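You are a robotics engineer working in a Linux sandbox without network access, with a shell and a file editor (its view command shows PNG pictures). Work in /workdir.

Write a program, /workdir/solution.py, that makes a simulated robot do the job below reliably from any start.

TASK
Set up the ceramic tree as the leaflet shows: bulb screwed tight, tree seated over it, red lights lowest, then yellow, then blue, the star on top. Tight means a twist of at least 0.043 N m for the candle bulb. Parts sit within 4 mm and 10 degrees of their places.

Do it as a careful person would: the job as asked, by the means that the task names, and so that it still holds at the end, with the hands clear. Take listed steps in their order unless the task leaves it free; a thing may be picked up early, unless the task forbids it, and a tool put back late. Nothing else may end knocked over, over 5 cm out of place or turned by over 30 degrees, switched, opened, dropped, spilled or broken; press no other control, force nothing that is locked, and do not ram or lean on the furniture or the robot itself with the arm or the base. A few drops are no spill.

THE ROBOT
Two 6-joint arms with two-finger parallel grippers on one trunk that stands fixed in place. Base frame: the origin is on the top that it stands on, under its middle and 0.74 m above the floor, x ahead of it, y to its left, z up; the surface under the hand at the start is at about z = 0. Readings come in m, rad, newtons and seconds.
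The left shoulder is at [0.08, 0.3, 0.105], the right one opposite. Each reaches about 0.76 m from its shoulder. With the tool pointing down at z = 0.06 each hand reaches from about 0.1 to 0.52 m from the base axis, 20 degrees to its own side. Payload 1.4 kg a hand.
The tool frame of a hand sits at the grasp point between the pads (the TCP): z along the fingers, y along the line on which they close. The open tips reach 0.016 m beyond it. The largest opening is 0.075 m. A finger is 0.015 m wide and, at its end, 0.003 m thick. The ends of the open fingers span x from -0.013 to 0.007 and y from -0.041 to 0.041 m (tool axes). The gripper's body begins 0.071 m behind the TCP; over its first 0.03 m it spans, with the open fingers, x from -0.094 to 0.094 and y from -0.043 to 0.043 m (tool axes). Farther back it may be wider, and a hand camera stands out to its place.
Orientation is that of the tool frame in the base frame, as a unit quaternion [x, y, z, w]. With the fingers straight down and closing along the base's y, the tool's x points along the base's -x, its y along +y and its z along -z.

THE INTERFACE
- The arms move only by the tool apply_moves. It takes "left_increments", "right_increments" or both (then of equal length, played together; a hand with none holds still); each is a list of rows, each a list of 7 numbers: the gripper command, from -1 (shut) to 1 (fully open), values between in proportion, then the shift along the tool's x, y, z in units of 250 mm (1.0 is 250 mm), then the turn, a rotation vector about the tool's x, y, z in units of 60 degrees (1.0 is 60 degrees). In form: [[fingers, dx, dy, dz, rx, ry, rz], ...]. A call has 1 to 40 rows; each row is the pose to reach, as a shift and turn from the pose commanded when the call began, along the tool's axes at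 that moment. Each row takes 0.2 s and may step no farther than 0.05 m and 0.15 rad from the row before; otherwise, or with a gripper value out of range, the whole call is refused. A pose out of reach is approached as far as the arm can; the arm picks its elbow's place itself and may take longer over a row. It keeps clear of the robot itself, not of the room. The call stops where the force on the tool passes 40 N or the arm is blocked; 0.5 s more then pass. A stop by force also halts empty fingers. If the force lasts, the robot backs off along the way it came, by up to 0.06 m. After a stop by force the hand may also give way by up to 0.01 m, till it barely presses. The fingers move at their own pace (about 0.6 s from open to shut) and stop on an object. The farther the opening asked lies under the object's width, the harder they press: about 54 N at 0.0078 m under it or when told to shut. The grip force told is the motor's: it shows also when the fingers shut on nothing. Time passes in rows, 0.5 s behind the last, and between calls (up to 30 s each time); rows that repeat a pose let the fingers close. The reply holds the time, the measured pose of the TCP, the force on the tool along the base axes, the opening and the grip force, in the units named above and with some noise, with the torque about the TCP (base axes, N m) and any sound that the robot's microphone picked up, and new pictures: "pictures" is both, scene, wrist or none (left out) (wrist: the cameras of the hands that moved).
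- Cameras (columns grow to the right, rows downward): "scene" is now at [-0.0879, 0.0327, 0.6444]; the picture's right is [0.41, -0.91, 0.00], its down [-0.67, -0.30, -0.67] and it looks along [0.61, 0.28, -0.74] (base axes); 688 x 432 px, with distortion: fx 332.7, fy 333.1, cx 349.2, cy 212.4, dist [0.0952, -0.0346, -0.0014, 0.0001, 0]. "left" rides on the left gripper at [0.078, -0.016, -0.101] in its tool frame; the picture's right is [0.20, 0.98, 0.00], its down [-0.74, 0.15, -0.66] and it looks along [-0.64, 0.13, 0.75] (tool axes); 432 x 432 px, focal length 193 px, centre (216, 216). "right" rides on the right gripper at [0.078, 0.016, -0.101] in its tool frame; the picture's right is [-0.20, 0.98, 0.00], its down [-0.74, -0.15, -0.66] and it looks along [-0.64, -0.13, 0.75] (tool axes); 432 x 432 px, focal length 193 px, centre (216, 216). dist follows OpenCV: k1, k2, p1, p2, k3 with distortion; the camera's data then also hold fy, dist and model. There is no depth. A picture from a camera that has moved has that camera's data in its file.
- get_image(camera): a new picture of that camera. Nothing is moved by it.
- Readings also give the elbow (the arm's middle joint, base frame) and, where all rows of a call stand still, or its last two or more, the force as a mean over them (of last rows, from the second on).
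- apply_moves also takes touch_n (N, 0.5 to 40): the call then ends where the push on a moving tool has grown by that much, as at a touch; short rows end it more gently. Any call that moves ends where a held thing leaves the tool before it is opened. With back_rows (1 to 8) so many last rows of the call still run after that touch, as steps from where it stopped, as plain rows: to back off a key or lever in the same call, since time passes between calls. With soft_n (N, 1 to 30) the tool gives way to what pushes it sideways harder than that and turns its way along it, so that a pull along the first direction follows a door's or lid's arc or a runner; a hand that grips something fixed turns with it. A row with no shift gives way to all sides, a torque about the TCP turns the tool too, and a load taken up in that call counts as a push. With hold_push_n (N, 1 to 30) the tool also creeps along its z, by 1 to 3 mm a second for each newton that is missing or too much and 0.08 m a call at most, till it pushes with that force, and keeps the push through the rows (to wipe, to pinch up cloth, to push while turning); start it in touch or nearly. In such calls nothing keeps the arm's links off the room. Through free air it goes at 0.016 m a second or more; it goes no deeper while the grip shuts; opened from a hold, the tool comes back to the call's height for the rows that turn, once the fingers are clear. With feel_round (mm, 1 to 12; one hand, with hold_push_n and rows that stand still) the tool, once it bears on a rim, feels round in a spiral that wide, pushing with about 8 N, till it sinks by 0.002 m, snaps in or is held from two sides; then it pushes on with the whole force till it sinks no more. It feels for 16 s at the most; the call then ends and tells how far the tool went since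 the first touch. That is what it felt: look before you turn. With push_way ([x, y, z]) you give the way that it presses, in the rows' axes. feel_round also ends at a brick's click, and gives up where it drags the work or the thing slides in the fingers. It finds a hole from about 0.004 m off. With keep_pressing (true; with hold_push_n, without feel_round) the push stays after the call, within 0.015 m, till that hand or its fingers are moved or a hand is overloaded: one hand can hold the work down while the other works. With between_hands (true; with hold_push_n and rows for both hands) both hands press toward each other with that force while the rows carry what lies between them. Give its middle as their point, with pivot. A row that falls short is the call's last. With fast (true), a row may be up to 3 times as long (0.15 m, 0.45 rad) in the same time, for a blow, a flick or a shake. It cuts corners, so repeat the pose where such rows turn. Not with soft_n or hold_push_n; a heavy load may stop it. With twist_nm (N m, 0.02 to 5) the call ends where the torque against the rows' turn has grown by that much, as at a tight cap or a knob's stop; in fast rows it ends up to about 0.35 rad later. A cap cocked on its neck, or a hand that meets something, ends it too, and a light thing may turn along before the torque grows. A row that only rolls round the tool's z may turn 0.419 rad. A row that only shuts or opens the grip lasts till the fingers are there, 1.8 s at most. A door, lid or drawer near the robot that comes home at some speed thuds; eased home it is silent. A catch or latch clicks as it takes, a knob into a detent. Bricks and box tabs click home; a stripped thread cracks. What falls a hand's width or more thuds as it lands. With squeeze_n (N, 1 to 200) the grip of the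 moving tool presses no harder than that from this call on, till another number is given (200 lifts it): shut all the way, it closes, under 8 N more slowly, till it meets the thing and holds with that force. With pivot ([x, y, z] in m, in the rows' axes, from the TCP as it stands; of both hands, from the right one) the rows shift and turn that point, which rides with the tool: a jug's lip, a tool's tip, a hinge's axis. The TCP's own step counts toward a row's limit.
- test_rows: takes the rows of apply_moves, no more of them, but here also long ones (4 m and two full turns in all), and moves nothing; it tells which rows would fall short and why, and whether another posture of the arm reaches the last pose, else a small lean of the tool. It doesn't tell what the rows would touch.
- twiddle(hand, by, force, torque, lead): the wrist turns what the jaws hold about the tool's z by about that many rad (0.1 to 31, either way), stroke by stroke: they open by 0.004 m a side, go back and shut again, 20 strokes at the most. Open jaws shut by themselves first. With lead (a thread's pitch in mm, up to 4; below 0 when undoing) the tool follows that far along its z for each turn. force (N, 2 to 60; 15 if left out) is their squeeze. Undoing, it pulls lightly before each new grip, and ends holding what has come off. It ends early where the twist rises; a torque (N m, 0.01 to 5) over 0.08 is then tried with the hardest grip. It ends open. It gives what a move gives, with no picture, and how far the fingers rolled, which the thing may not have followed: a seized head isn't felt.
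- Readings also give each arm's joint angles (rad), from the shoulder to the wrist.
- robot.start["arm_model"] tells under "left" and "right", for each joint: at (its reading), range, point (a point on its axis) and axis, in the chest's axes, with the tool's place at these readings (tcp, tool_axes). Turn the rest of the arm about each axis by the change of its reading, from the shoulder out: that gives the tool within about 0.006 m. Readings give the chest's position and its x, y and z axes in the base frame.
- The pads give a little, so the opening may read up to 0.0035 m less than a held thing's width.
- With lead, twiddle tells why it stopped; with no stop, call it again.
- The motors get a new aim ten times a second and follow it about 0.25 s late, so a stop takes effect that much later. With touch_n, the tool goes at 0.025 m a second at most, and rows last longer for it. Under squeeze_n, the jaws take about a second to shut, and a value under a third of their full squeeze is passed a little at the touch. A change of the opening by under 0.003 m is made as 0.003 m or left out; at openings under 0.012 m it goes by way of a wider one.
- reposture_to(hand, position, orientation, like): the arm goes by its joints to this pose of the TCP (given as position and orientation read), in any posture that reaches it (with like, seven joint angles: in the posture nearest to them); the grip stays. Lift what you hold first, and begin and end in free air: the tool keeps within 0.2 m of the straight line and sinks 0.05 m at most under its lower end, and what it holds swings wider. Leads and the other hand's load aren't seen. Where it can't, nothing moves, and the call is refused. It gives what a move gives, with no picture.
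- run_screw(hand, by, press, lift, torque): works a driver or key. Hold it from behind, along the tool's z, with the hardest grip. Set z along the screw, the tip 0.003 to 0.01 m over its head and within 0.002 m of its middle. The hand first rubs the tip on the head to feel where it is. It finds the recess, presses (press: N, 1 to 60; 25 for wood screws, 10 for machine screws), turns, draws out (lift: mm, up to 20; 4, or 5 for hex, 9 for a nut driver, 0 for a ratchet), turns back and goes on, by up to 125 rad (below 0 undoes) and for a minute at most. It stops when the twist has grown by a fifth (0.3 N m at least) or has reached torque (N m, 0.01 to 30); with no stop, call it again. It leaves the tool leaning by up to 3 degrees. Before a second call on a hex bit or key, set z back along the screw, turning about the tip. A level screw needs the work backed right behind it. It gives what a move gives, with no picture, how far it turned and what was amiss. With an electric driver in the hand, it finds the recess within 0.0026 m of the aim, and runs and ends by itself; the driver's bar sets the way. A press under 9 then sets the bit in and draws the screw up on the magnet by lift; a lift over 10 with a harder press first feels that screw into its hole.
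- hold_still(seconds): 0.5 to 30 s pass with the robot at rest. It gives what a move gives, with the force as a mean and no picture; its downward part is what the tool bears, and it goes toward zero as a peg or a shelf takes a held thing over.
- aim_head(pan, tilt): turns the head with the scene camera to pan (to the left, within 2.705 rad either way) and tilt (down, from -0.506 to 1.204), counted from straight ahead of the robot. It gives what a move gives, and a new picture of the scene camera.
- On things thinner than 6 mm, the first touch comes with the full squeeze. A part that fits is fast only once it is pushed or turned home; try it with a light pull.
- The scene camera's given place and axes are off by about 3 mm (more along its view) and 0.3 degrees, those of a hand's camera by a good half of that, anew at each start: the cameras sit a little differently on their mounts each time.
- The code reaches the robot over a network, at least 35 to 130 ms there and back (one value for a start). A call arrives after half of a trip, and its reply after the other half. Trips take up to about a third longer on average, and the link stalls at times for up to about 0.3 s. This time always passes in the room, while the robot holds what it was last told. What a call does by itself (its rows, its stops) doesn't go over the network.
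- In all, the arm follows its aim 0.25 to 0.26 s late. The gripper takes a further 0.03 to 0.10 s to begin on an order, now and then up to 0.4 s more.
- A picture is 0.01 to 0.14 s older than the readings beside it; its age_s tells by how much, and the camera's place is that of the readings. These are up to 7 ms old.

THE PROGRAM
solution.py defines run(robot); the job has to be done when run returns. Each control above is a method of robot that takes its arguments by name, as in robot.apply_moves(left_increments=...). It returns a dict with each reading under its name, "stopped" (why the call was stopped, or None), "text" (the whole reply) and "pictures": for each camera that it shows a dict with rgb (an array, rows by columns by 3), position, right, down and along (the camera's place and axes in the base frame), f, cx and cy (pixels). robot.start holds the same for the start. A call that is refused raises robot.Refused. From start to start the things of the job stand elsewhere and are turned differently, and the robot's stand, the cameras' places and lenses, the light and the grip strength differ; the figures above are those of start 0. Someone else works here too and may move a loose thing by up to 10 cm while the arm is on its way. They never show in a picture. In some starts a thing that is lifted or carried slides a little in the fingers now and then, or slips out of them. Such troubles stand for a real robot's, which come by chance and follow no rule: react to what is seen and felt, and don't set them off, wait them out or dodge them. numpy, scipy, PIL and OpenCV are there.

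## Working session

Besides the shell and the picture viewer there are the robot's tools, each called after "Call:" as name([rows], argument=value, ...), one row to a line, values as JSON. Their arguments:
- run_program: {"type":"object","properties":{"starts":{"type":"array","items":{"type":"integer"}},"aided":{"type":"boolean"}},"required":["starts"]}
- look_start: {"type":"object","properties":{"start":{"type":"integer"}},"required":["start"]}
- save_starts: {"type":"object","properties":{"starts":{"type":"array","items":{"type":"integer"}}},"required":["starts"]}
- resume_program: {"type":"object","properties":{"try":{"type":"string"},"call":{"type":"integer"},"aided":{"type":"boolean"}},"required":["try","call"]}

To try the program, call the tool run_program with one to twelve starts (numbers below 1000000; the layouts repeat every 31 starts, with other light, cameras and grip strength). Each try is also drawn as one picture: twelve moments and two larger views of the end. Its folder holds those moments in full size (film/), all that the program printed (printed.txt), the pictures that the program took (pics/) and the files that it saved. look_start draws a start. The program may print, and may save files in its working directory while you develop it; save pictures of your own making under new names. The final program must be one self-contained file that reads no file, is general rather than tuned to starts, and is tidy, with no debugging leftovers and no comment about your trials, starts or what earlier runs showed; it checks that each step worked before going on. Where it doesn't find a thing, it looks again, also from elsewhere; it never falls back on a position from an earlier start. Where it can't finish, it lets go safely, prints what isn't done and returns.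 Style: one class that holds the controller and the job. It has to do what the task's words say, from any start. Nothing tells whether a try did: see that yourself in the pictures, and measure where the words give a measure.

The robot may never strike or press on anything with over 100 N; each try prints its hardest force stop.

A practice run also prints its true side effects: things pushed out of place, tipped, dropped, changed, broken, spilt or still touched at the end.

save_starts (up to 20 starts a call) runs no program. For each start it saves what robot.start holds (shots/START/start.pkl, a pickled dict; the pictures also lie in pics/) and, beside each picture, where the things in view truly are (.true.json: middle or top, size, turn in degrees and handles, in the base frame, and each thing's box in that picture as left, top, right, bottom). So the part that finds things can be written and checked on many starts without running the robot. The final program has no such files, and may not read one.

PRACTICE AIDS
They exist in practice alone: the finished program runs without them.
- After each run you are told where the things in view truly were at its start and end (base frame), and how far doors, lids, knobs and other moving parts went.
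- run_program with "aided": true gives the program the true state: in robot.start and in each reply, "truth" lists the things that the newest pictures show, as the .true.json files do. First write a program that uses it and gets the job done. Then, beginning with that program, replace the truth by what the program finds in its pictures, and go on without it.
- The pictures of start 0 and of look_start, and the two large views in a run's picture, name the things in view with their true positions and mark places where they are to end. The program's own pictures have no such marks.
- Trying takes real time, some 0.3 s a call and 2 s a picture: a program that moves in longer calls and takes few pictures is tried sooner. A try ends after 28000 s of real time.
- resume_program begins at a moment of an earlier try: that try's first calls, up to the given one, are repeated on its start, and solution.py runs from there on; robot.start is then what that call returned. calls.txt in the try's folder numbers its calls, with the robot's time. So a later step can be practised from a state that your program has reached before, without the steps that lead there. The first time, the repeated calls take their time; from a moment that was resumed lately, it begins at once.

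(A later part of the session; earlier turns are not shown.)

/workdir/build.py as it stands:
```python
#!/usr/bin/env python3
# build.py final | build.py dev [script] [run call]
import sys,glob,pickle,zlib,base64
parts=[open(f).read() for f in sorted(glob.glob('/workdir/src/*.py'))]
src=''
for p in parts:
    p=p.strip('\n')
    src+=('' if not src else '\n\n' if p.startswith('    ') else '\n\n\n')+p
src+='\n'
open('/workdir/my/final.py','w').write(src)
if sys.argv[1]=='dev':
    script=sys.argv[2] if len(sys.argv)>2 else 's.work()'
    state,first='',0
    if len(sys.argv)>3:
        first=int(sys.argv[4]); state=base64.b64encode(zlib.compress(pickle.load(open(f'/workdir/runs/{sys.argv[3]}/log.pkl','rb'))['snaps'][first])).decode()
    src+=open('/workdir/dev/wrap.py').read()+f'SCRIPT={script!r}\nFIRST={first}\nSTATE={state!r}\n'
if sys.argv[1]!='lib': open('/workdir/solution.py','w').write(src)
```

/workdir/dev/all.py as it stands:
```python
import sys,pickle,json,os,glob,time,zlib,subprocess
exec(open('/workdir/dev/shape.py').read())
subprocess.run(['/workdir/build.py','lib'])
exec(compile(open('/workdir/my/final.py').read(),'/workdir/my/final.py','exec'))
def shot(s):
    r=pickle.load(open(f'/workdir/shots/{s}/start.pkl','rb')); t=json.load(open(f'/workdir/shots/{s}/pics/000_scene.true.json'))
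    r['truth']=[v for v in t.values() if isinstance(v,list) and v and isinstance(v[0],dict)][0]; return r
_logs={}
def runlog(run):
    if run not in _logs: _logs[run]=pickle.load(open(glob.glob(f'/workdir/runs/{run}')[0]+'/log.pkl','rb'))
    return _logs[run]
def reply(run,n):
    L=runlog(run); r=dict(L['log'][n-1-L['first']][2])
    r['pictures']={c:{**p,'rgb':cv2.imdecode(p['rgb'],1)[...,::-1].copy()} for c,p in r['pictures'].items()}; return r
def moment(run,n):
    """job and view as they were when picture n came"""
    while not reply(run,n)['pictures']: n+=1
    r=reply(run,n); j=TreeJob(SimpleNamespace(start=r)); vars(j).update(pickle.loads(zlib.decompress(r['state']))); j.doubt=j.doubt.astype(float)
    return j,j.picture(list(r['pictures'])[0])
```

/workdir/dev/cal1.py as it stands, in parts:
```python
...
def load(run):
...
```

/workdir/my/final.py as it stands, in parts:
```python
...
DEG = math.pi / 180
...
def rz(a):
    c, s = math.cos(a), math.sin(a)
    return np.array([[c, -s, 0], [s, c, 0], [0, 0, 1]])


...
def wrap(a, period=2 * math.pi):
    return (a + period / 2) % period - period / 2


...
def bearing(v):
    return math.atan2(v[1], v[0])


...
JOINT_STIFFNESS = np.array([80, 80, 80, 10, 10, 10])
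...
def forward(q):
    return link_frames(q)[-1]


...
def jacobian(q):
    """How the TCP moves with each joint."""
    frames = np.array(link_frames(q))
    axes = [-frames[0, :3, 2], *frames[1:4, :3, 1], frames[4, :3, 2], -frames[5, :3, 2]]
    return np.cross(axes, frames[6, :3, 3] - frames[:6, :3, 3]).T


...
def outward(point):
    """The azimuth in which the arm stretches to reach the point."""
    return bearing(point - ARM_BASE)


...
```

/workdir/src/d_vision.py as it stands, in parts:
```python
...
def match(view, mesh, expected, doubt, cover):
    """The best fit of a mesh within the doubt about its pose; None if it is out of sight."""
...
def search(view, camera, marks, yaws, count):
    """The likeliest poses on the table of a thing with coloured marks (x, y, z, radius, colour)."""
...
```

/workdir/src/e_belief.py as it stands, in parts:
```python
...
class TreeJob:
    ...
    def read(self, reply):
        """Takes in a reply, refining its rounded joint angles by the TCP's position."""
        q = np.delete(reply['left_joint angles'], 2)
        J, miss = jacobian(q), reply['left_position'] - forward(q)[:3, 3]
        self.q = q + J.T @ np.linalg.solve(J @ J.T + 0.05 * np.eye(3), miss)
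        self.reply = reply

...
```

```bash
cd /workdir; awk '$1>=256 && $1<=293' runs/018_start2/trace.txt | sed 's/ \+/ /g; s/sh .* at/at/; s/ err \[[^]]*\] -\?[0-9]* [0-9.]* \([0-9]*\)$/ tilt \1/' | cut -c1-150
```

```text
256 saw tree at [506.8 153.2 27.1] tilt 0
256 saw red light 1 at [452.1 204.7 73.2] tilt 1
257 move 5 by [ -0.4 -0.8 -15.2] err [-1.4 -0.9 -2.9] bias [-3 7 -1 -4 -2 -1] 
258 move 4 by [-1.4 -0.9 -2.8] err [-0.8 -0.8 0.1] bias [-1 4 3 -7 -2 2] 
259 move 4 by [-0.8 -0.8 0.1] err [0.4 0.5 2.5] bias [-2 2 -1 -3 -1 0] 
260 move 4 by [0.5 0.5 2.5] err [0.9 0. 2.6] bias [-1 0 -4 0 -1 -2] 
261 move 4 by [0.9 0. 2.6] err [ 0.4 -0.7 1. ] bias [ 0 -1 -3 -2 0 -3] 
262 move 4 by [ 0.5 -0.7 1. ] err [-0.3 0.5 -0.1] bias [-1 -3 -1 -5 1 -3] 
263 saw tree at [506.8 152.9 27.3] tilt 0
263 saw red light 1 at [452.3 204.2 57.9] tilt 1
264 move 4 by [-0.5 -0.5 -5.9] err [-0.5 -0.3 -2.6] bias [ 0 1 -1 -4 1 -3] 
265 move 4 by [-0.5 -0.2 -2.6] err [ 0.1 0.3 -1.3] bias [-1 5 -4 0 0 -4] 
266 move 4 by [ 0.1 0.3 -1.3] err [ 0.8 0. -0.3] bias [-1 7 -6 0 0 -5] 
267 move 4 by [ 0.8 0. -0.3] err [-0.2 -0.6 0.7] bias [ 0 5 -5 0 1 -5] 
268 move 4 by [-0.2 -0.6 0.7] err [-0.2 0. 0.7] bias [ 1 4 -5 0 1 -5] 
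269 saw tree at [506.9 153. 27.2] tilt 0
269 saw red light 1 at [451.7 203.3 51.4] tilt 1
270 move 10 by [ 0.1 0.4 -13.8] err [ -1.8 1.3 -10.2] bias [ 1 4 -5 0 1 -5] [-0.01, 0.05, 0.04]
271 saw tree at [506.9 152.9 27.2] tilt 0
271 saw red light 1 at [454.2 202.6 48.2] tilt 5
272 move 5 by [0. 0. 5.7] err [ 0.4 -0.4 2.8] bias [ 1 0 -5 -1 1 -5] 
273 move 4 by [-0. -0.6 0.9] err [-0.5 0.3 -1.9] bias [ 0 1 -2 -3 0 -5] 
274 move 4 by [-0.5 0.4 -1.9] err [-0.8 0.3 -2. ] bias [-1 3 -1 -3 -2 -5] 
275 move 4 by [-0.8 0.3 -1.9] err [-0.5 0.2 -0.8] bias [-2 4 -1 -1 -4 -5] 
276 move 4 by [-0.5 0.3 -0.8] err [ 0.8 -0.2 0.6] bias [-2 4 -2 -3 -5 -5] 
277 move 4 by [ 0.8 -0.2 0.6] err [ 0.7 -0.3 0.6] bias [-2 4 -2 -5 -6 -4] 
278 move 4 by [ 0.7 -0.3 0.6] err [-0.2 0.2 0.3] bias [-3 3 0 -6 -7 -4] 
279 move 11 by [ -0.2 0.2 -14.1] err [ -3. 2.2 -10.9] bias [-3 3 0 -6 -7 -4] [0.04, 0.06, -0.02]
280 saw tree at [506.9 153. 27.1] tilt 0
280 saw red light 1 at [456.7 199.9 48.6] tilt 12
281 move 5 by [0. 0. 5.2] err [1. 0. 2.3] bias [-3 1 -2 -6 -5 -4] 
282 move 4 by [-4.8 4.9 0.4] err [-0.6 1. -0.2] bias [-3 1 -4 -2 -3 -3] 
283 move 4 by [-0.6 1. -0.2] err [-0. 0.2 0.1] bias [-2 1 -5 1 0 -1] 
284 move 11 by [ -0. 0.2 -14.3] err [-3.8 2. -8.2] bias [-2 1 -5 1 0 -1] [0.01, -0.01, -0.02]
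285 saw tree at [507. 153.1 27. ] tilt 0
285 saw red light 1 at [454.3 202.3 45.7] tilt 12
286 move 6 by [ 0. -0. 8.1] err [0.1 0. 1.2] bias [-2 -1 -4 -2 0 -1] 
287 move 4 by [ 1.4 -1.1 -0.6] err [-0.1 -1.1 -2.9] bias [ 0 4 -6 1 2 -1] 
288 move 4 by [-0.1 -1.1 -2.8] err [-0.6 -0.2 -1.5] bias [ 0 5 -3 -2 1 -1] 
289 move 4 by [-0.6 -0.2 -1.5] err [-0.6 -0.1 -1.3] bias [ 0 6 -2 -2 0 -1] 
290 move 4 by [-0.6 -0.1 -1.3] err [-0.6 -0.3 -1.2] bias [ 0 7 0 -3 -2 -1] 
291 move 4 by [-0.6 -0.3 -1.2] err [ 0. -0.3 -0.7] bias [ 0 7 1 -5 -3 -2] 
292 move 11 by [ -0. -0.3 -15.1] err [ 1.2 0.5 -4.8] bias [ 0 7 1 -5 -3 -2] [0.1, 0.05, 0.01]
293 saw tree at [506.9 152.9 27.1] tilt 0
293 saw red light 1 at [454.1 201.9 42.3] tilt 13
```

```bash
cd /workdir; cat > dev/ins.py <<'E'
# one line per insertion: calls used, and for each push: true offset of the part's middle from the hole, depth left, true tilt
import sys,re,numpy as np
for run in sys.argv[1:]:
    tree=None; on=False; out=''; push=False; print(run)
    for l in open(f'/workdir/runs/{run}/trace.txt'):
        v=[np.array(x.split(),float) for x in re.findall(r'\[([-\d. ]+)\]',l)]
        if '> insert' in l: on=True; n0=int(l.split()[0]); out='%d %s:'%(n0,l.split()[3]); prev=None
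        elif on and re.search('> (set_|turn|recover|screw|let_go)|SETBACK',l): on=False; print(out,'calls',int(l.split()[0])-n0)
        if 'SETBACK' in l or 'TEXT' in l or 'NOTE' in l: print('  ',l.strip()[:200])
        if not on: continue
        if ' move ' in l and l.count('[')==4: push=True
        if 'saw tree' in l or 'saw foot' in l: tree=v
        elif ' saw ' in l:
            if push and prev is not None: out+=' (e%.1f t%s>dz%.0f t%s)'%(prev[0],prev[2],prev[1]-v[1][2],l.split()[-1]); push=False
            prev=(np.linalg.norm((v[2]-tree[2])[:2]) if len(v)>2 and len(tree)>2 else -1),v[1][2],l.split()[-1]
E
python3 dev/ins.py 018_start2 018_start3 018_start8 | cut -c1-150
```

```text
018_start2
79 bulb: (e0.4 t0>dz12 t0) calls 10
253 red: (e0.9 t1>dz3 t5) (e0.8 t5>dz-0 t12) (e0.4 t12>dz3 t12) (e0.8 t12>dz3 t13) (e0.5 t13>dz-6 t18) calls 47
   300 SETBACK insert the red light 1 does not go in
303 red: (e1.6 t18>dz8 t17) (e0.9 t17>dz-0 t17) (e0.6 t17>dz-2 t16) (e1.1 t16>dz-7 t16) (e0.5 t16>dz4 t19) calls 40
   343 SETBACK insert the red light 1 does not go in
346 red: (e1.7 t18>dz11 t17) (e0.9 t17>dz-8 t16) (e0.7 t16>dz6 t15) (e1.7 t15>dz-7 t14) (e1.1 t14>dz4 t14) calls 56
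   402 SETBACK insert the red light 1 does not go in
405 red: (e1.8 t15>dz9 t15) (e2.4 t15>dz0 t15) (e1.2 t15>dz-1 t13) (e2.4 t13>dz1 t14) (e0.9 t14>dz-7 t12) calls 42
   447 SETBACK insert the red light 1 does not go in
450 red: (e2.0 t12>dz10 t12) (e2.4 t12>dz-7 t11) (e2.7 t11>dz8 t11) calls 35
501 red: (e2.4 t0>dz12 t0) calls 14
553 red: (e0.5 t0>dz13 t0) calls 12
602 red: (e0.2 t1>dz12 t1) calls 15
638 yellow: (e0.6 t0>dz12 t0) calls 12
668 yellow: (e0.3 t0>dz13 t0) calls 10
694 yellow: (e0.5 t1>dz12 t1) calls 20
753 yellow: (e1.2 t0>dz12 t0) calls 22
792 blue: (e1.3 t0>dz14 t0) calls 17
825 blue: (e0.9 t1>dz13 t1) calls 10
852 blue: (e1.2 t1>dz13 t1) calls 17
909 blue: (e0.4 t0>dz13 t0) calls 16
942 star: (e1.2 t1>dz15 t1) calls 25
018_start3
57 bulb: (e0.2 t0>dz12 t0) calls 9
371 red: (e0.8 t0>dz13 t0) calls 10
397 red: (e1.1 t0>dz4 t1) (e0.1 t1>dz-0 t4) (e0.4 t4>dz6 t4) (e0.8 t4>dz-8 t4) (e0.6 t4>dz6 t3) calls 39
   436 SETBACK insert the red light 2 does not go in
439 red: (e1.7 t4>dz12 t4) calls 15
489 red: (e0.1 t1>dz11 t1) calls 16
542 red: (e0.0 t0>dz12 t1) calls 11
569 yellow: (e1.0 t0>dz4 t1) (e0.5 t1>dz-1 t3) (e0.3 t3>dz7 t3) calls 32
619 yellow: (e1.6 t0>dz12 t0) calls 16
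651 yellow: (e0.0 t0>dz12 t0) calls 11
   666 SETBACK travel a pose is out of reach
704 yellow: (e0.6 t0>dz12 t0) calls 13
735 blue: (e1.1 t1>dz6 t1) (e0.9 t1>dz-2 t1) (e0.1 t1>dz9 t1) calls 25
777 blue: (e0.8 t0>dz13 t1) calls 12
807 blue: (e1.0 t1>dz13 t0) calls 14
861 blue: (e0.6 t0>dz14 t0) calls 16
893 star: (e2.2 t1>dz10 t1) calls 11
018_start8
61 bulb: (e0.6 t0>dz9 t1) (e0.4 t1>dz-0 t1) (e1.1 t1>dz2 t0) calls 40
273 red: (e1.1 t1>dz3 t3) (e1.0 t3>dz1 t5) (e0.4 t5>dz4 t4) (e0.7 t4>dz-10 t4) (e0.8 t4>dz6 t4) calls 52
   325 SETBACK insert the red light 1 does not go in
328 red: (e1.6 t5>dz12 t4) calls 10
356 red: (e2.3 t0>dz8 t0) (e1.5 t0>dz-5 t1) (e1.0 t1>dz6 t1) calls 34
427 red: (e0.7 t1>dz13 t1) calls 14
479 red: (e0.6 t1>dz10 t1) calls 19
516 yellow: (e1.3 t0>dz5 t1) (e1.3 t1>dz-1 t2) (e0.4 t2>dz6 t2) calls 31
564 yellow: (e1.3 t0>dz12 t0) calls 16
597 yellow: (e1.3 t0>dz14 t1) calls 21
652 yellow: (e0.9 t1>dz13 t0) calls 12
680 blue: (e0.3 t1>dz14 t0) calls 18
715 blue: (e1.3 t0>dz12 t0) calls 12
747 blue: (e0.8 t0>dz13 t0) calls 10
773 blue: (e1.9 t1>dz13 t0) calls 18
810 star: (e2.2 t1>dz13 t1) calls 19
```

```bash
cd /workdir; cat > /tmp/a.py <<'E'
exec(open('/workdir/dev/all.py').read())
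import re
E=[]
for run in ('018_start2','018_start3','018_start8'):
    L=runlog(run)['log']; on=False
    for l in open(f'runs/{run}/trace.txt'):
        v=[np.array(x.split(),float) for x in re.findall(r'\[([-\d. ]+)\]',l)]; n=int(l.split()[0])
        if '> insert' in l and 'light' in l: on=True; name=l.split()[3]
        if not on: continue
        r=L[n-1][2]; T=forward(r['q']); R=rz(-bearing(T[:3,2]))
        if 'saw tree' in l: tree=v
        elif ' saw ' in l: rel=R@(v[2]-tree[2]); tilt=l.split()[-1]; z=v[1][2]-tree[1][2]-{'red':12,'yellow':57,'blue':100}[name]
        elif ' move ' in l and l.count('[')==4:
            on=False
            J=R@jacobian(r['q']); C=J@np.diag(1/JOINT_STIFFNESS)@J.T*1000
            if int(tilt)<3: print(run[-1],n,name[0],'turn %4d'%(wrap(bearing(T[:3,2])-outward(T[:3,3]))/DEG),'true-belief',(-rel).round(1),'z %.1f'%z,'end',(-R@v[1]).round(1),'C',C[[0,0,1,1,2],[0,2,1,2,2]].round(1),'STALL'*bool(v[1][2]<-6))
        elif ' move ' in l and -9<v[0][2]<-4: E.append(R@v[1])
print(len(E),np.mean(E,0),np.std(E,0))
E
python3 /tmp/a.py | sed 's/ \+/ /g'
```

```text
2 270 r turn -24 true-belief [ 0.9 0.3 -1.1] z 12.2 end [ 2.2 0.1 10.2] C [4.8 3.6 5.7 1.5 4.9] STALL
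2 514 r turn 70 true-belief [ 2.2 -1. -0.8] z 12.9 end [-0.4 -0.1 2.8] C [ 4.5 1.4 6.2 -1.2 3.9] 
2 564 r turn -45 true-belief [-0.5 0.1 -0.7] z 12.8 end [ 0. -0.4 1.7] C [4.2 2.4 6.5 1.9 4.2] 
2 616 r turn -71 true-belief [-0. -0.2 -0. ] z 12.1 end [0. 0.1 1.9] C [4.6 1.4 6.3 1.2 3.8] 
2 649 y turn -30 true-belief [ 0.4 -0.4 -0.7] z 11.8 end [ 0.4 -0.1 1.7] C [4.4 3. 5.8 1.5 4.8] 
2 677 y turn 66 true-belief [-0.3 -0.2 -0.3] z 12.4 end [-0.1 -0.2 1.6] C [ 4.4 1.5 6.2 -1.1 3.9] 
2 713 y turn -47 true-belief [-0.5 -0.1 0.3] z 11.8 end [-0.2 0.7 2. ] C [4.5 2.1 6.5 1.4 5.1] 
2 774 y turn 0 true-belief [ 0.6 1.1 -0.4] z 12.5 end [-0.4 0. 2.2] C [5.7 3.3 5.6 0. 5.1] 
2 808 b turn 30 true-belief [ 1.2 0.4 -0.3] z 13.4 end [-0.2 0.2 1.5] C [ 4.7 2.6 5.9 -1.1 4.8] 
2 834 b turn 15 true-belief [ 0.8 0.5 -0.5] z 12.6 end [0. 0.2 1.9] C [ 4.7 3.2 5.7 -0.8 5.7] 
2 868 b turn 40 true-belief [ 1.2 0.1 -0.4] z 12.5 end [-0.2 -0.3 1.9] C [ 4.5 2.2 6.4 -1.2 5.4] 
2 924 b turn 5 true-belief [ 0.1 -0.4 -0.3] z 12.4 end [0.8 0.1 1.6] C [ 4.8 3.4 5.7 -0.3 6. ] 
3 380 r turn 61 true-belief [ 0.6 -0.6 -0.7] z 12.8 end [ 0.2 -0.1 1.5] C [ 4.3 1.8 6.3 -1.7 4.4] 
3 411 r turn -25 true-belief [ 1.1 0.1 -0.6] z 12.7 end [ 0.5 -0.9 10.2] C [4. 3.6 5.6 1.6 5.9] STALL
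3 504 r turn -44 true-belief [ 0.1 0. -0.4] z 12.5 end [-0.5 0. 3.3] C [4. 2.6 6.3 2. 4.9] 
3 552 r turn -63 true-belief [-0. -0. -1.1] z 12.2 end [-0.2 0.2 1.7] C [4.5 1.7 6.3 1.7 4.4] 
3 586 y turn -25 true-belief [ 1. 0.2 -0.3] z 12.4 end [ 0.1 -0.7 10.3] C [3.8 3.3 5.6 1.4 6.1] STALL
3 634 y turn 61 true-belief [ 1.6 0.1 -0. ] z 12.1 end [-0.2 0.3 1.6] C [ 4.3 1.7 6.1 -1.3 4.4] 
3 661 y turn -34 true-belief [-0. -0. 0.2] z 11.9 end [-0.4 -0.2 2. ] C [4.8 2.7 6.5 1.4 5.8] 
3 716 y turn 1 true-belief [ 0.4 -0.4 -0.8] z 11.9 end [-0.1 0.1 1.5] C [ 4.9 3.6 5.8 -0.1 6.1] 
3 747 b turn 32 true-belief [0.9 0.6 0.1] z 13.0 end [-0.4 0.3 9.4] C [ 4.1 2.5 6. -1.2 5.5] STALL
3 788 b turn -53 true-belief [ 0.7 -0.5 -1. ] z 13.1 end [-0.4 -0.1 2. ] C [4.3 1.8 6.1 1.2 5. ] 
3 820 b turn 35 true-belief [-1. -0.1 0.3] z 12.8 end [ 0.3 -0.6 1.9] C [ 4.1 2.4 6.4 -1.2 6.4] 
3 876 b turn 5 true-belief [-0.6 0.2 -0.2] z 13.3 end [ 0.2 -0.4 1.8] C [ 4. 3.4 5.9 -0.3 7.1] 
8 289 r turn -12 true-belief [ 1.1 0.2 -1.2] z 12.3 end [ 2.4 -0.1 10.5] C [4.7 4.1 5.2 0.9 5.7] STALL
8 369 r turn 71 true-belief [ 2.1 -0.8 -0.6] z 11.7 end [-0.6 0.3 4.9] C [ 4.6 1.5 6.1 -1.3 4.1] 
8 440 r turn -41 true-belief [-0.3 0.6 -0.4] z 12.5 end [0. 0.4 1.7] C [4.2 2.7 6.3 2. 4.5] 
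8 497 r turn -67 true-belief [-0.1 0.6 -0.3] z 11.4 end [-0.9 0.6 3.2] C [4.3 1.5 6.5 1.5 3.7] 
8 532 y turn -19 true-belief [ 1.2 0.2 -0.7] z 12.8 end [ 0.7 -0.1 9.7] C [4.2 3.5 5.3 1.1 5.6] STALL
8 579 y turn 67 true-belief [ 1.2 -0.5 -0.5] z 12.6 end [0.2 0.2 2.8] C [ 4.4 1.5 6. -1.1 4. ] 
8 617 y turn -32 true-belief [ 1.3 0.1 -0. ] z 13.1 end [0.1 0.4 1.5] C [5. 2.6 6.3 1.3 5.1] 
8 663 y turn 5 true-belief [ 0.8 0.4 -0.5] z 12.6 end [0.2 0.8 1.6] C [ 5.4 3.5 5.5 -0.3 5.3] 
8 697 b turn -57 true-belief [-0.3 0.1 -0.1] z 13.2 end [0. 0.3 1.7] C [4.4 1.6 6.2 1.1 4. ] 
8 726 b turn 34 true-belief [1.2 0.4 0.1] z 12.0 end [-0.9 -0.1 1.6] C [ 4.3 2.5 5.9 -1.3 4.8] 
8 756 b turn 43 true-belief [ 0.5 0.5 -0.8] z 12.9 end [0.1 0.1 2.1] C [ 4.3 2.1 6.3 -1.2 5.4] 
8 790 b turn -53 true-belief [-1.9 -0.4 0.2] z 11.9 end [0.9 0.5 1.3] C [4.5 1.7 6.2 1. 5. ] 
48 [-0.02 0.07 -0.44] [0.54 0.62 1.25]
```

```bash
cd /workdir; cat > dev/st.py <<'E'
import sys,re,numpy as np
for run in sys.argv[1:]:
    S={}; bad=[]
    for l in open(f'/workdir/runs/{run}/trace.txt'):
        m=re.match(r'(\d+)  saw (\w+).*? sh (\S+) n (\d+) sur (\S+) (SLACK)?',l)
        if m:
            S.setdefault(m[2],[]).append((float(m[3]),float(m[5])))
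            if m[6]: bad.append(m[1]+' '+m[2]+' SLACK')
        m=re.match(r'(\d+)  sight (\w+) (\w+).*?(BAD sh (\S+) n \d+ sur (\S+)|none)',l)
        if m and int(m[1])>1 and 'slack' not in l: bad.append(f'{m[1]} {m[2][0]}:{m[3]} {m[5]}/{m[6]}')
    print(run,' '.join('%s %d/%d s%.1f/%.1f'%(k[:4],100*np.min(v,0)[0],100*np.median(v,0)[0],np.median(v,0)[1],np.max(v,0)[1]) for k,v in S.items()))
    if bad: print('   ',', '.join(bad)[:400])
E
python3 dev/st.py 018_start2 018_start3 018_start8; for r in 2 3 8; do grep -E '> (fetch|set_|screw|seat|turn)' runs/018_start$r/trace.txt | awk '{printf "%s %s| ", $1,substr($3,1,6)}'; echo; done; awk '$1>=663 && $1<=672' runs/018_start3/trace.txt | cut -c1-140; grep 'saw tree' runs/018_start3/trace.txt | awk '$1>330' | sed 's/.* at //; s/ err.*//' | awk 'NR%12==1' | tr '\n' ' '
```

```text
018_start2 boar 54/81 s0.7/1.6 foot 68/83 s0.5/1.7 tree 54/65 s0.9/3.8 bulb 80/89 s0.8/1.6 red 61/78 s1.2/3.0 yell 56/78 s0.9/2.3 blue 71/83 s0.8/3.5 star 61/79 s1.0/3.4
018_start3 boar 48/85 s0.7/3.0 foot 79/84 s0.4/3.1 tree 57/69 s0.8/3.4 bulb 80/91 s0.6/1.1 red 63/85 s1.1/2.8 yell 62/82 s0.6/2.0 blue 62/83 s0.9/3.5 star 71/81 s1.1/2.9
018_start8 boar 51/80 s1.0/3.9 foot 76/82 s0.5/2.4 tree 56/66 s0.8/4.8 bulb 78/88 s0.6/0.9 red 67/83 s1.2/3.5 yell 63/78 s0.9/2.4 blue 63/83 s0.8/2.8 star 65/75 s1.3/2.1
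1 fetch_| 28 fetch_| 63 set_bu| 89 screw_| 186 seat_t| 186 fetch_| 238 set_li| 303 set_li| 346 set_li| 405 set_li| 450 set_li| 489 set_li| 519 set_li| 519 turn_t| 569 set_li| 569 turn_t| 621 set_li| 654 set_li| 682 set_li| 718 set_li| 718 turn_t| 779 set_li| 813 set_li| 839 set_li| 873 set_li| 873 turn_t| 929 set_st| 
1 fetch_| 25 fetch_| 44 set_bu| 66 screw_| 304 seat_t| 304 fetch_| 356 set_li| 385 set_li| 439 set_li| 458 set_li| 458 turn_t| 509 set_li| 509 turn_t| 557 set_li| 605 set_li| 639 set_li| 666 set_li| 666 turn_t| 669 set_li| 669 turn_t| 721 set_li| 764 set_li| 793 set_li| 825 set_li| 825 turn_t| 881 set_st| 
1 fetch_| 26 fetch_| 45 set_bu| 101 screw_| 204 seat_t| 204 fetch_| 258 set_li| 328 set_li| 342 set_li| 394 set_li| 394 turn_t| 445 set_li| 445 turn_t| 502 set_li| 551 set_li| 584 set_li| 622 set_li| 622 turn_t| 668 set_li| 702 set_li| 731 set_li| 761 set_li| 795 set_st| 
663   move 3 by [0. 0. 0.] err [ 0.   0.3 -0.6] bias [  3 -13  10  -4   6   0] [-0.02, 0.02, -0.02]
665   move 9 by [-9.9 10.6 31.3] err [0.6 0.7 1.9] bias [  1 -13   7  -3   1  -5] 
666  saw tree sh 0.69 n 1023 sur 1.0  [ 0.9 -0.8  0.2  0.  -0.1  0.1] at [523.9 200.7  27.9] err [-3.8  1.7 -0.5] 0 0.2 0
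666  saw yellow light 2 sh 0.86 n 47 sur 1.2  [ 2.6 -1.7  1.5  1.7  0.6 -0.7] at [560.  248.8  84.3] err [-3.8  2.1 -0.2] -3 1.2 0
666 > set_light 5 t=1401
666 > turn_tree t=1401
666 > close_in tree t=1401
666 > travel t=1401
666 SETBACK travel a pose is out of reach
666 > recover t=1401
667   move 12 by [-14.2  15.2  44.7] err [ 0.2  0.9 -2.7] bias [-1 -6  0  4 -2 -5] 
667 > travel t=1405
668   move 12 by [-239.8   29.9   -7. ] err [ 0.4  0.6 -1.2] bias [-1 -7  3  1  0 -5] 
668 > survey t=1408
669  saw board sh 0.80 n 277 sur 0.7  [ 1.7 -0.1  2.  -0.   0.  -0. ] at [355.3  79.6   0. ] err [-3.7  0.6  0. ] 0 0.2 0
669  saw tree sh 0.78 n 392 sur 0.9  [-1.6 -1.2 -1.5  0.1 -0.   0. ] at [524.  200.6  27.9] err [-3.7  1.6 -0.5] 0 0.2 0
669 > set_light 5 t=1410
669 > turn_tree t=1410
669 > close_in tree t=1410
669 > travel t=1410
670   move 16 by [ 206.3 -125.3   61.2] err [ 1.3 -2.  -2.4] bias [ 1 -2  3 -1  2 -3] 
671   move 4 by [ 1.4 -2.1 -2.1] err [-0.6 -0.9 -1. ] bias [ 3 -4  8 -3  4 -1] 
672  saw tree sh 0.69 n 406 sur 0.9  [ 0.7  0.1 -1.1  0.2 -0.1 -0.1] at [524.  200.6  27.9] err [-3.7  1.6 -0.5] 0 0.2 0
[527.7 200.7 111.2] [527.8 200.   27.5] [528.5 200.2  27.6] [526.7 196.5  27.7] [520.6 193.6  27.9] [523.7 200.9  27.9] [523.9 200.7  27.9] [535.6 200.9  27.9] [535.6 200.9  27.9] [536.5 193.3  27.8] [544.9 204.8  28. ] 
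```

```bash
cd /workdir; cat > dev/scr.py <<'E'
import sys,re,numpy as np
for run in sys.argv[1:]:
    on=False; t=[]; out=run
    for l in open(f'/workdir/runs/{run}/trace.txt'):
        if '> screw_bulb' in l: on=True
        elif '> seat_tree' in l: on=False
        if not on: continue
        if ' move ' in l and l.count('[')==4 and ' move 3 ' not in l: t.append(eval(l[l.rindex('['):])[2])
        if 'saw bulb' in l and t:
            v=[np.array(x.split(),float) for x in re.findall(r'\[([-\d. ]+)\]',l)]
            out+=' %d:z%.1f'%(100*np.mean(t),v[1][2]); t=[]
    print(out)
E
python3 dev/scr.py 018_start2 018_start3 018_start8; python3 - <<'E'
import pickle
for r in (2,3,8):
    L=pickle.load(open(f'/workdir/runs/018_start{r}/log.pkl','rb'))['log']; out=[]
    for c,k,x in L:
        if k.get('squeeze_n')==10:
            d={t['name']:t for t in x['truth']}; out.append('%d/%d'%(d['candle bulb']['yaw'],d['tree foot']['yaw']))
    print(r,*out)
E
```

```text
018_start2 2:z47.3 1:z46.4 4:z45.5 5:z44.6 2:z43.8 5:z43.1 3:z42.3 11:z41.6 12:z41.1
018_start3 3:z47.2 6:z46.7 2:z45.5 5:z44.8 4:z44.1 3:z43.4 4:z42.2 9:z41.7 7:z41.7 7:z41.4 7:z41.3 7:z40.9 7:z41.3 8:z41.1 10:z41.0 9:z40.9 10:z41.1 6:z41.0 7:z41.3 6:z41.2 7:z41.0 9:z41.1 9:z41.3
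018_start8 3:z47.3 4:z46.5 4:z45.7 3:z45.0 6:z44.1 1:z43.2 4:z42.4 9:z41.9 16:z41.3 11:z41.2
2 177/-177 58/-177 -62/-177 178/-177 58/-177 -62/-177 178/-177 103/-177
3 162/-174 39/-174 -84/-174 154/-174 35/-174 -86/-174 154/-174 89/-174 89/-174 88/-174 89/-174 89/-174 89/-174 89/-174 89/-174 89/-174 88/-174 88/-174 88/-174 88/-174 88/-174 88/-174
8 147/-170 28/-170 -92/-170 149/-170 27/-170 -93/-170 148/-170 76/-170 76/-171
```

```bash
cd /workdir; python3 - <<'E'
import pickle,numpy as np
for r in (2,3,8):
    P=pickle.load(open(f'/workdir/runs/018_start{r}/log.pkl','rb')); L=P['log']; print(r,list(P['snaps'])[:7])
    ii=[i for i,(c,k,x) in enumerate(L) if k.get('squeeze_n')==10]
    for i in ii[3:10]:
        print('  ',i+1,[L[i+j][2]['left_finger_force'] for j in (0,4)],[L[i+j][2]['left_grip_width'] for j in range(5)],[L[i+j][2]['left_torque'][2] for j in range(5)])
    print('  max force',max(x['left_finger_force'] for c,k,x in L))
E
```

```text
2 [1, 28, 63, 89, 186, 238, 300]
   131 [6.8, 7.1] [0.021, 0.021, 0.021, 0.021, 0.021] [0.01, 0.05, 0.02, -0.02, 0.03]
   143 [10.7, 10.8] [0.0207, 0.0207, 0.0207, 0.0207, 0.0207] [-0.01, 0.07, 0.05, 0.05, 0.04]
   156 [11.3, 11.0] [0.0207, 0.0207, 0.0207, 0.0207, 0.0207] [0.02, -0.02, 0.05, 0.04, 0.07]
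   167 [10.4, 12.5] [0.0207, 0.0207, 0.0207, 0.021, 0.021] [0.02, 0.03, 0.11, 0.2, 0.13]
   177 [6.9, 10.2] [0.0213, 0.0213, 0.0213, 0.0213, 0.0213] [0.03, 0.13, 0.08, 0.15, 0.12]
  max force 54.7
3 [1, 25, 44, 66, 304, 356, 385]
   109 [7.3, 7.3] [0.021, 0.021, 0.021, 0.021, 0.021] [-0.05, 0.01, 0.06, 0.07, 0.03]
   119 [5.4, 10.7] [0.021, 0.021, 0.0208, 0.0208, 0.0208] [-0.01, 0.01, 0.06, 0.01, 0.06]
   129 [7.0, 6.9] [0.021, 0.021, 0.021, 0.021, 0.021] [0.01, 0.03, 0.03, 0.05, 0.08]
   139 [12.3, 10.4] [0.0206, 0.0206, 0.0206, 0.021, 0.021] [-0.04, 0.03, 0.09, 0.14, 0.13]
   149 [11.8, 11.7] [0.021, 0.021, 0.021, 0.021, 0.021] [-0.02, 0.01, 0.04, 0.13, 0.1]
   159 [6.7, 7.6] [0.0211, 0.0211, 0.0211, 0.0211, 0.0211] [-0.02, 0.09, 0.07, 0.08, 0.07]
   169 [14.1, 9.0] [0.021, 0.021, 0.021, 0.0205, 0.016] [-0.06, 0.07, 0.15, 0.09, -0.02]
  max force 59.6
8 [1, 26, 45, 101, 204, 258, 325]
   141 [11.8, 11.7] [0.0206, 0.0206, 0.0206, 0.0206, 0.0206] [-0.01, 0.08, 0.04, 0.05, 0.08]
   151 [12.1, 12.4] [0.0206, 0.0206, 0.0206, 0.0206, 0.0206] [-0.06, -0.06, -0.01, 0.06, 0.05]
   164 [7.0, 6.9] [0.021, 0.021, 0.021, 0.021, 0.021] [-0.04, 0.04, 0.01, 0.04, 0.08]
   174 [12.1, 10.8] [0.0206, 0.0206, 0.0206, 0.021, 0.021] [-0.02, 0.01, 0.06, 0.11, 0.18]
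   185 [14.0, 10.9] [0.021, 0.021, 0.0213, 0.0213, 0.021] [-0.06, 0.13, 0.19, 0.16, 0.16]
   195 [7.6, 6.9] [0.0213, 0.0213, 0.0213, 0.0213, 0.0213] [0.0, 0.18, 0.11, 0.08, 0.1]
  max force 58.7
```

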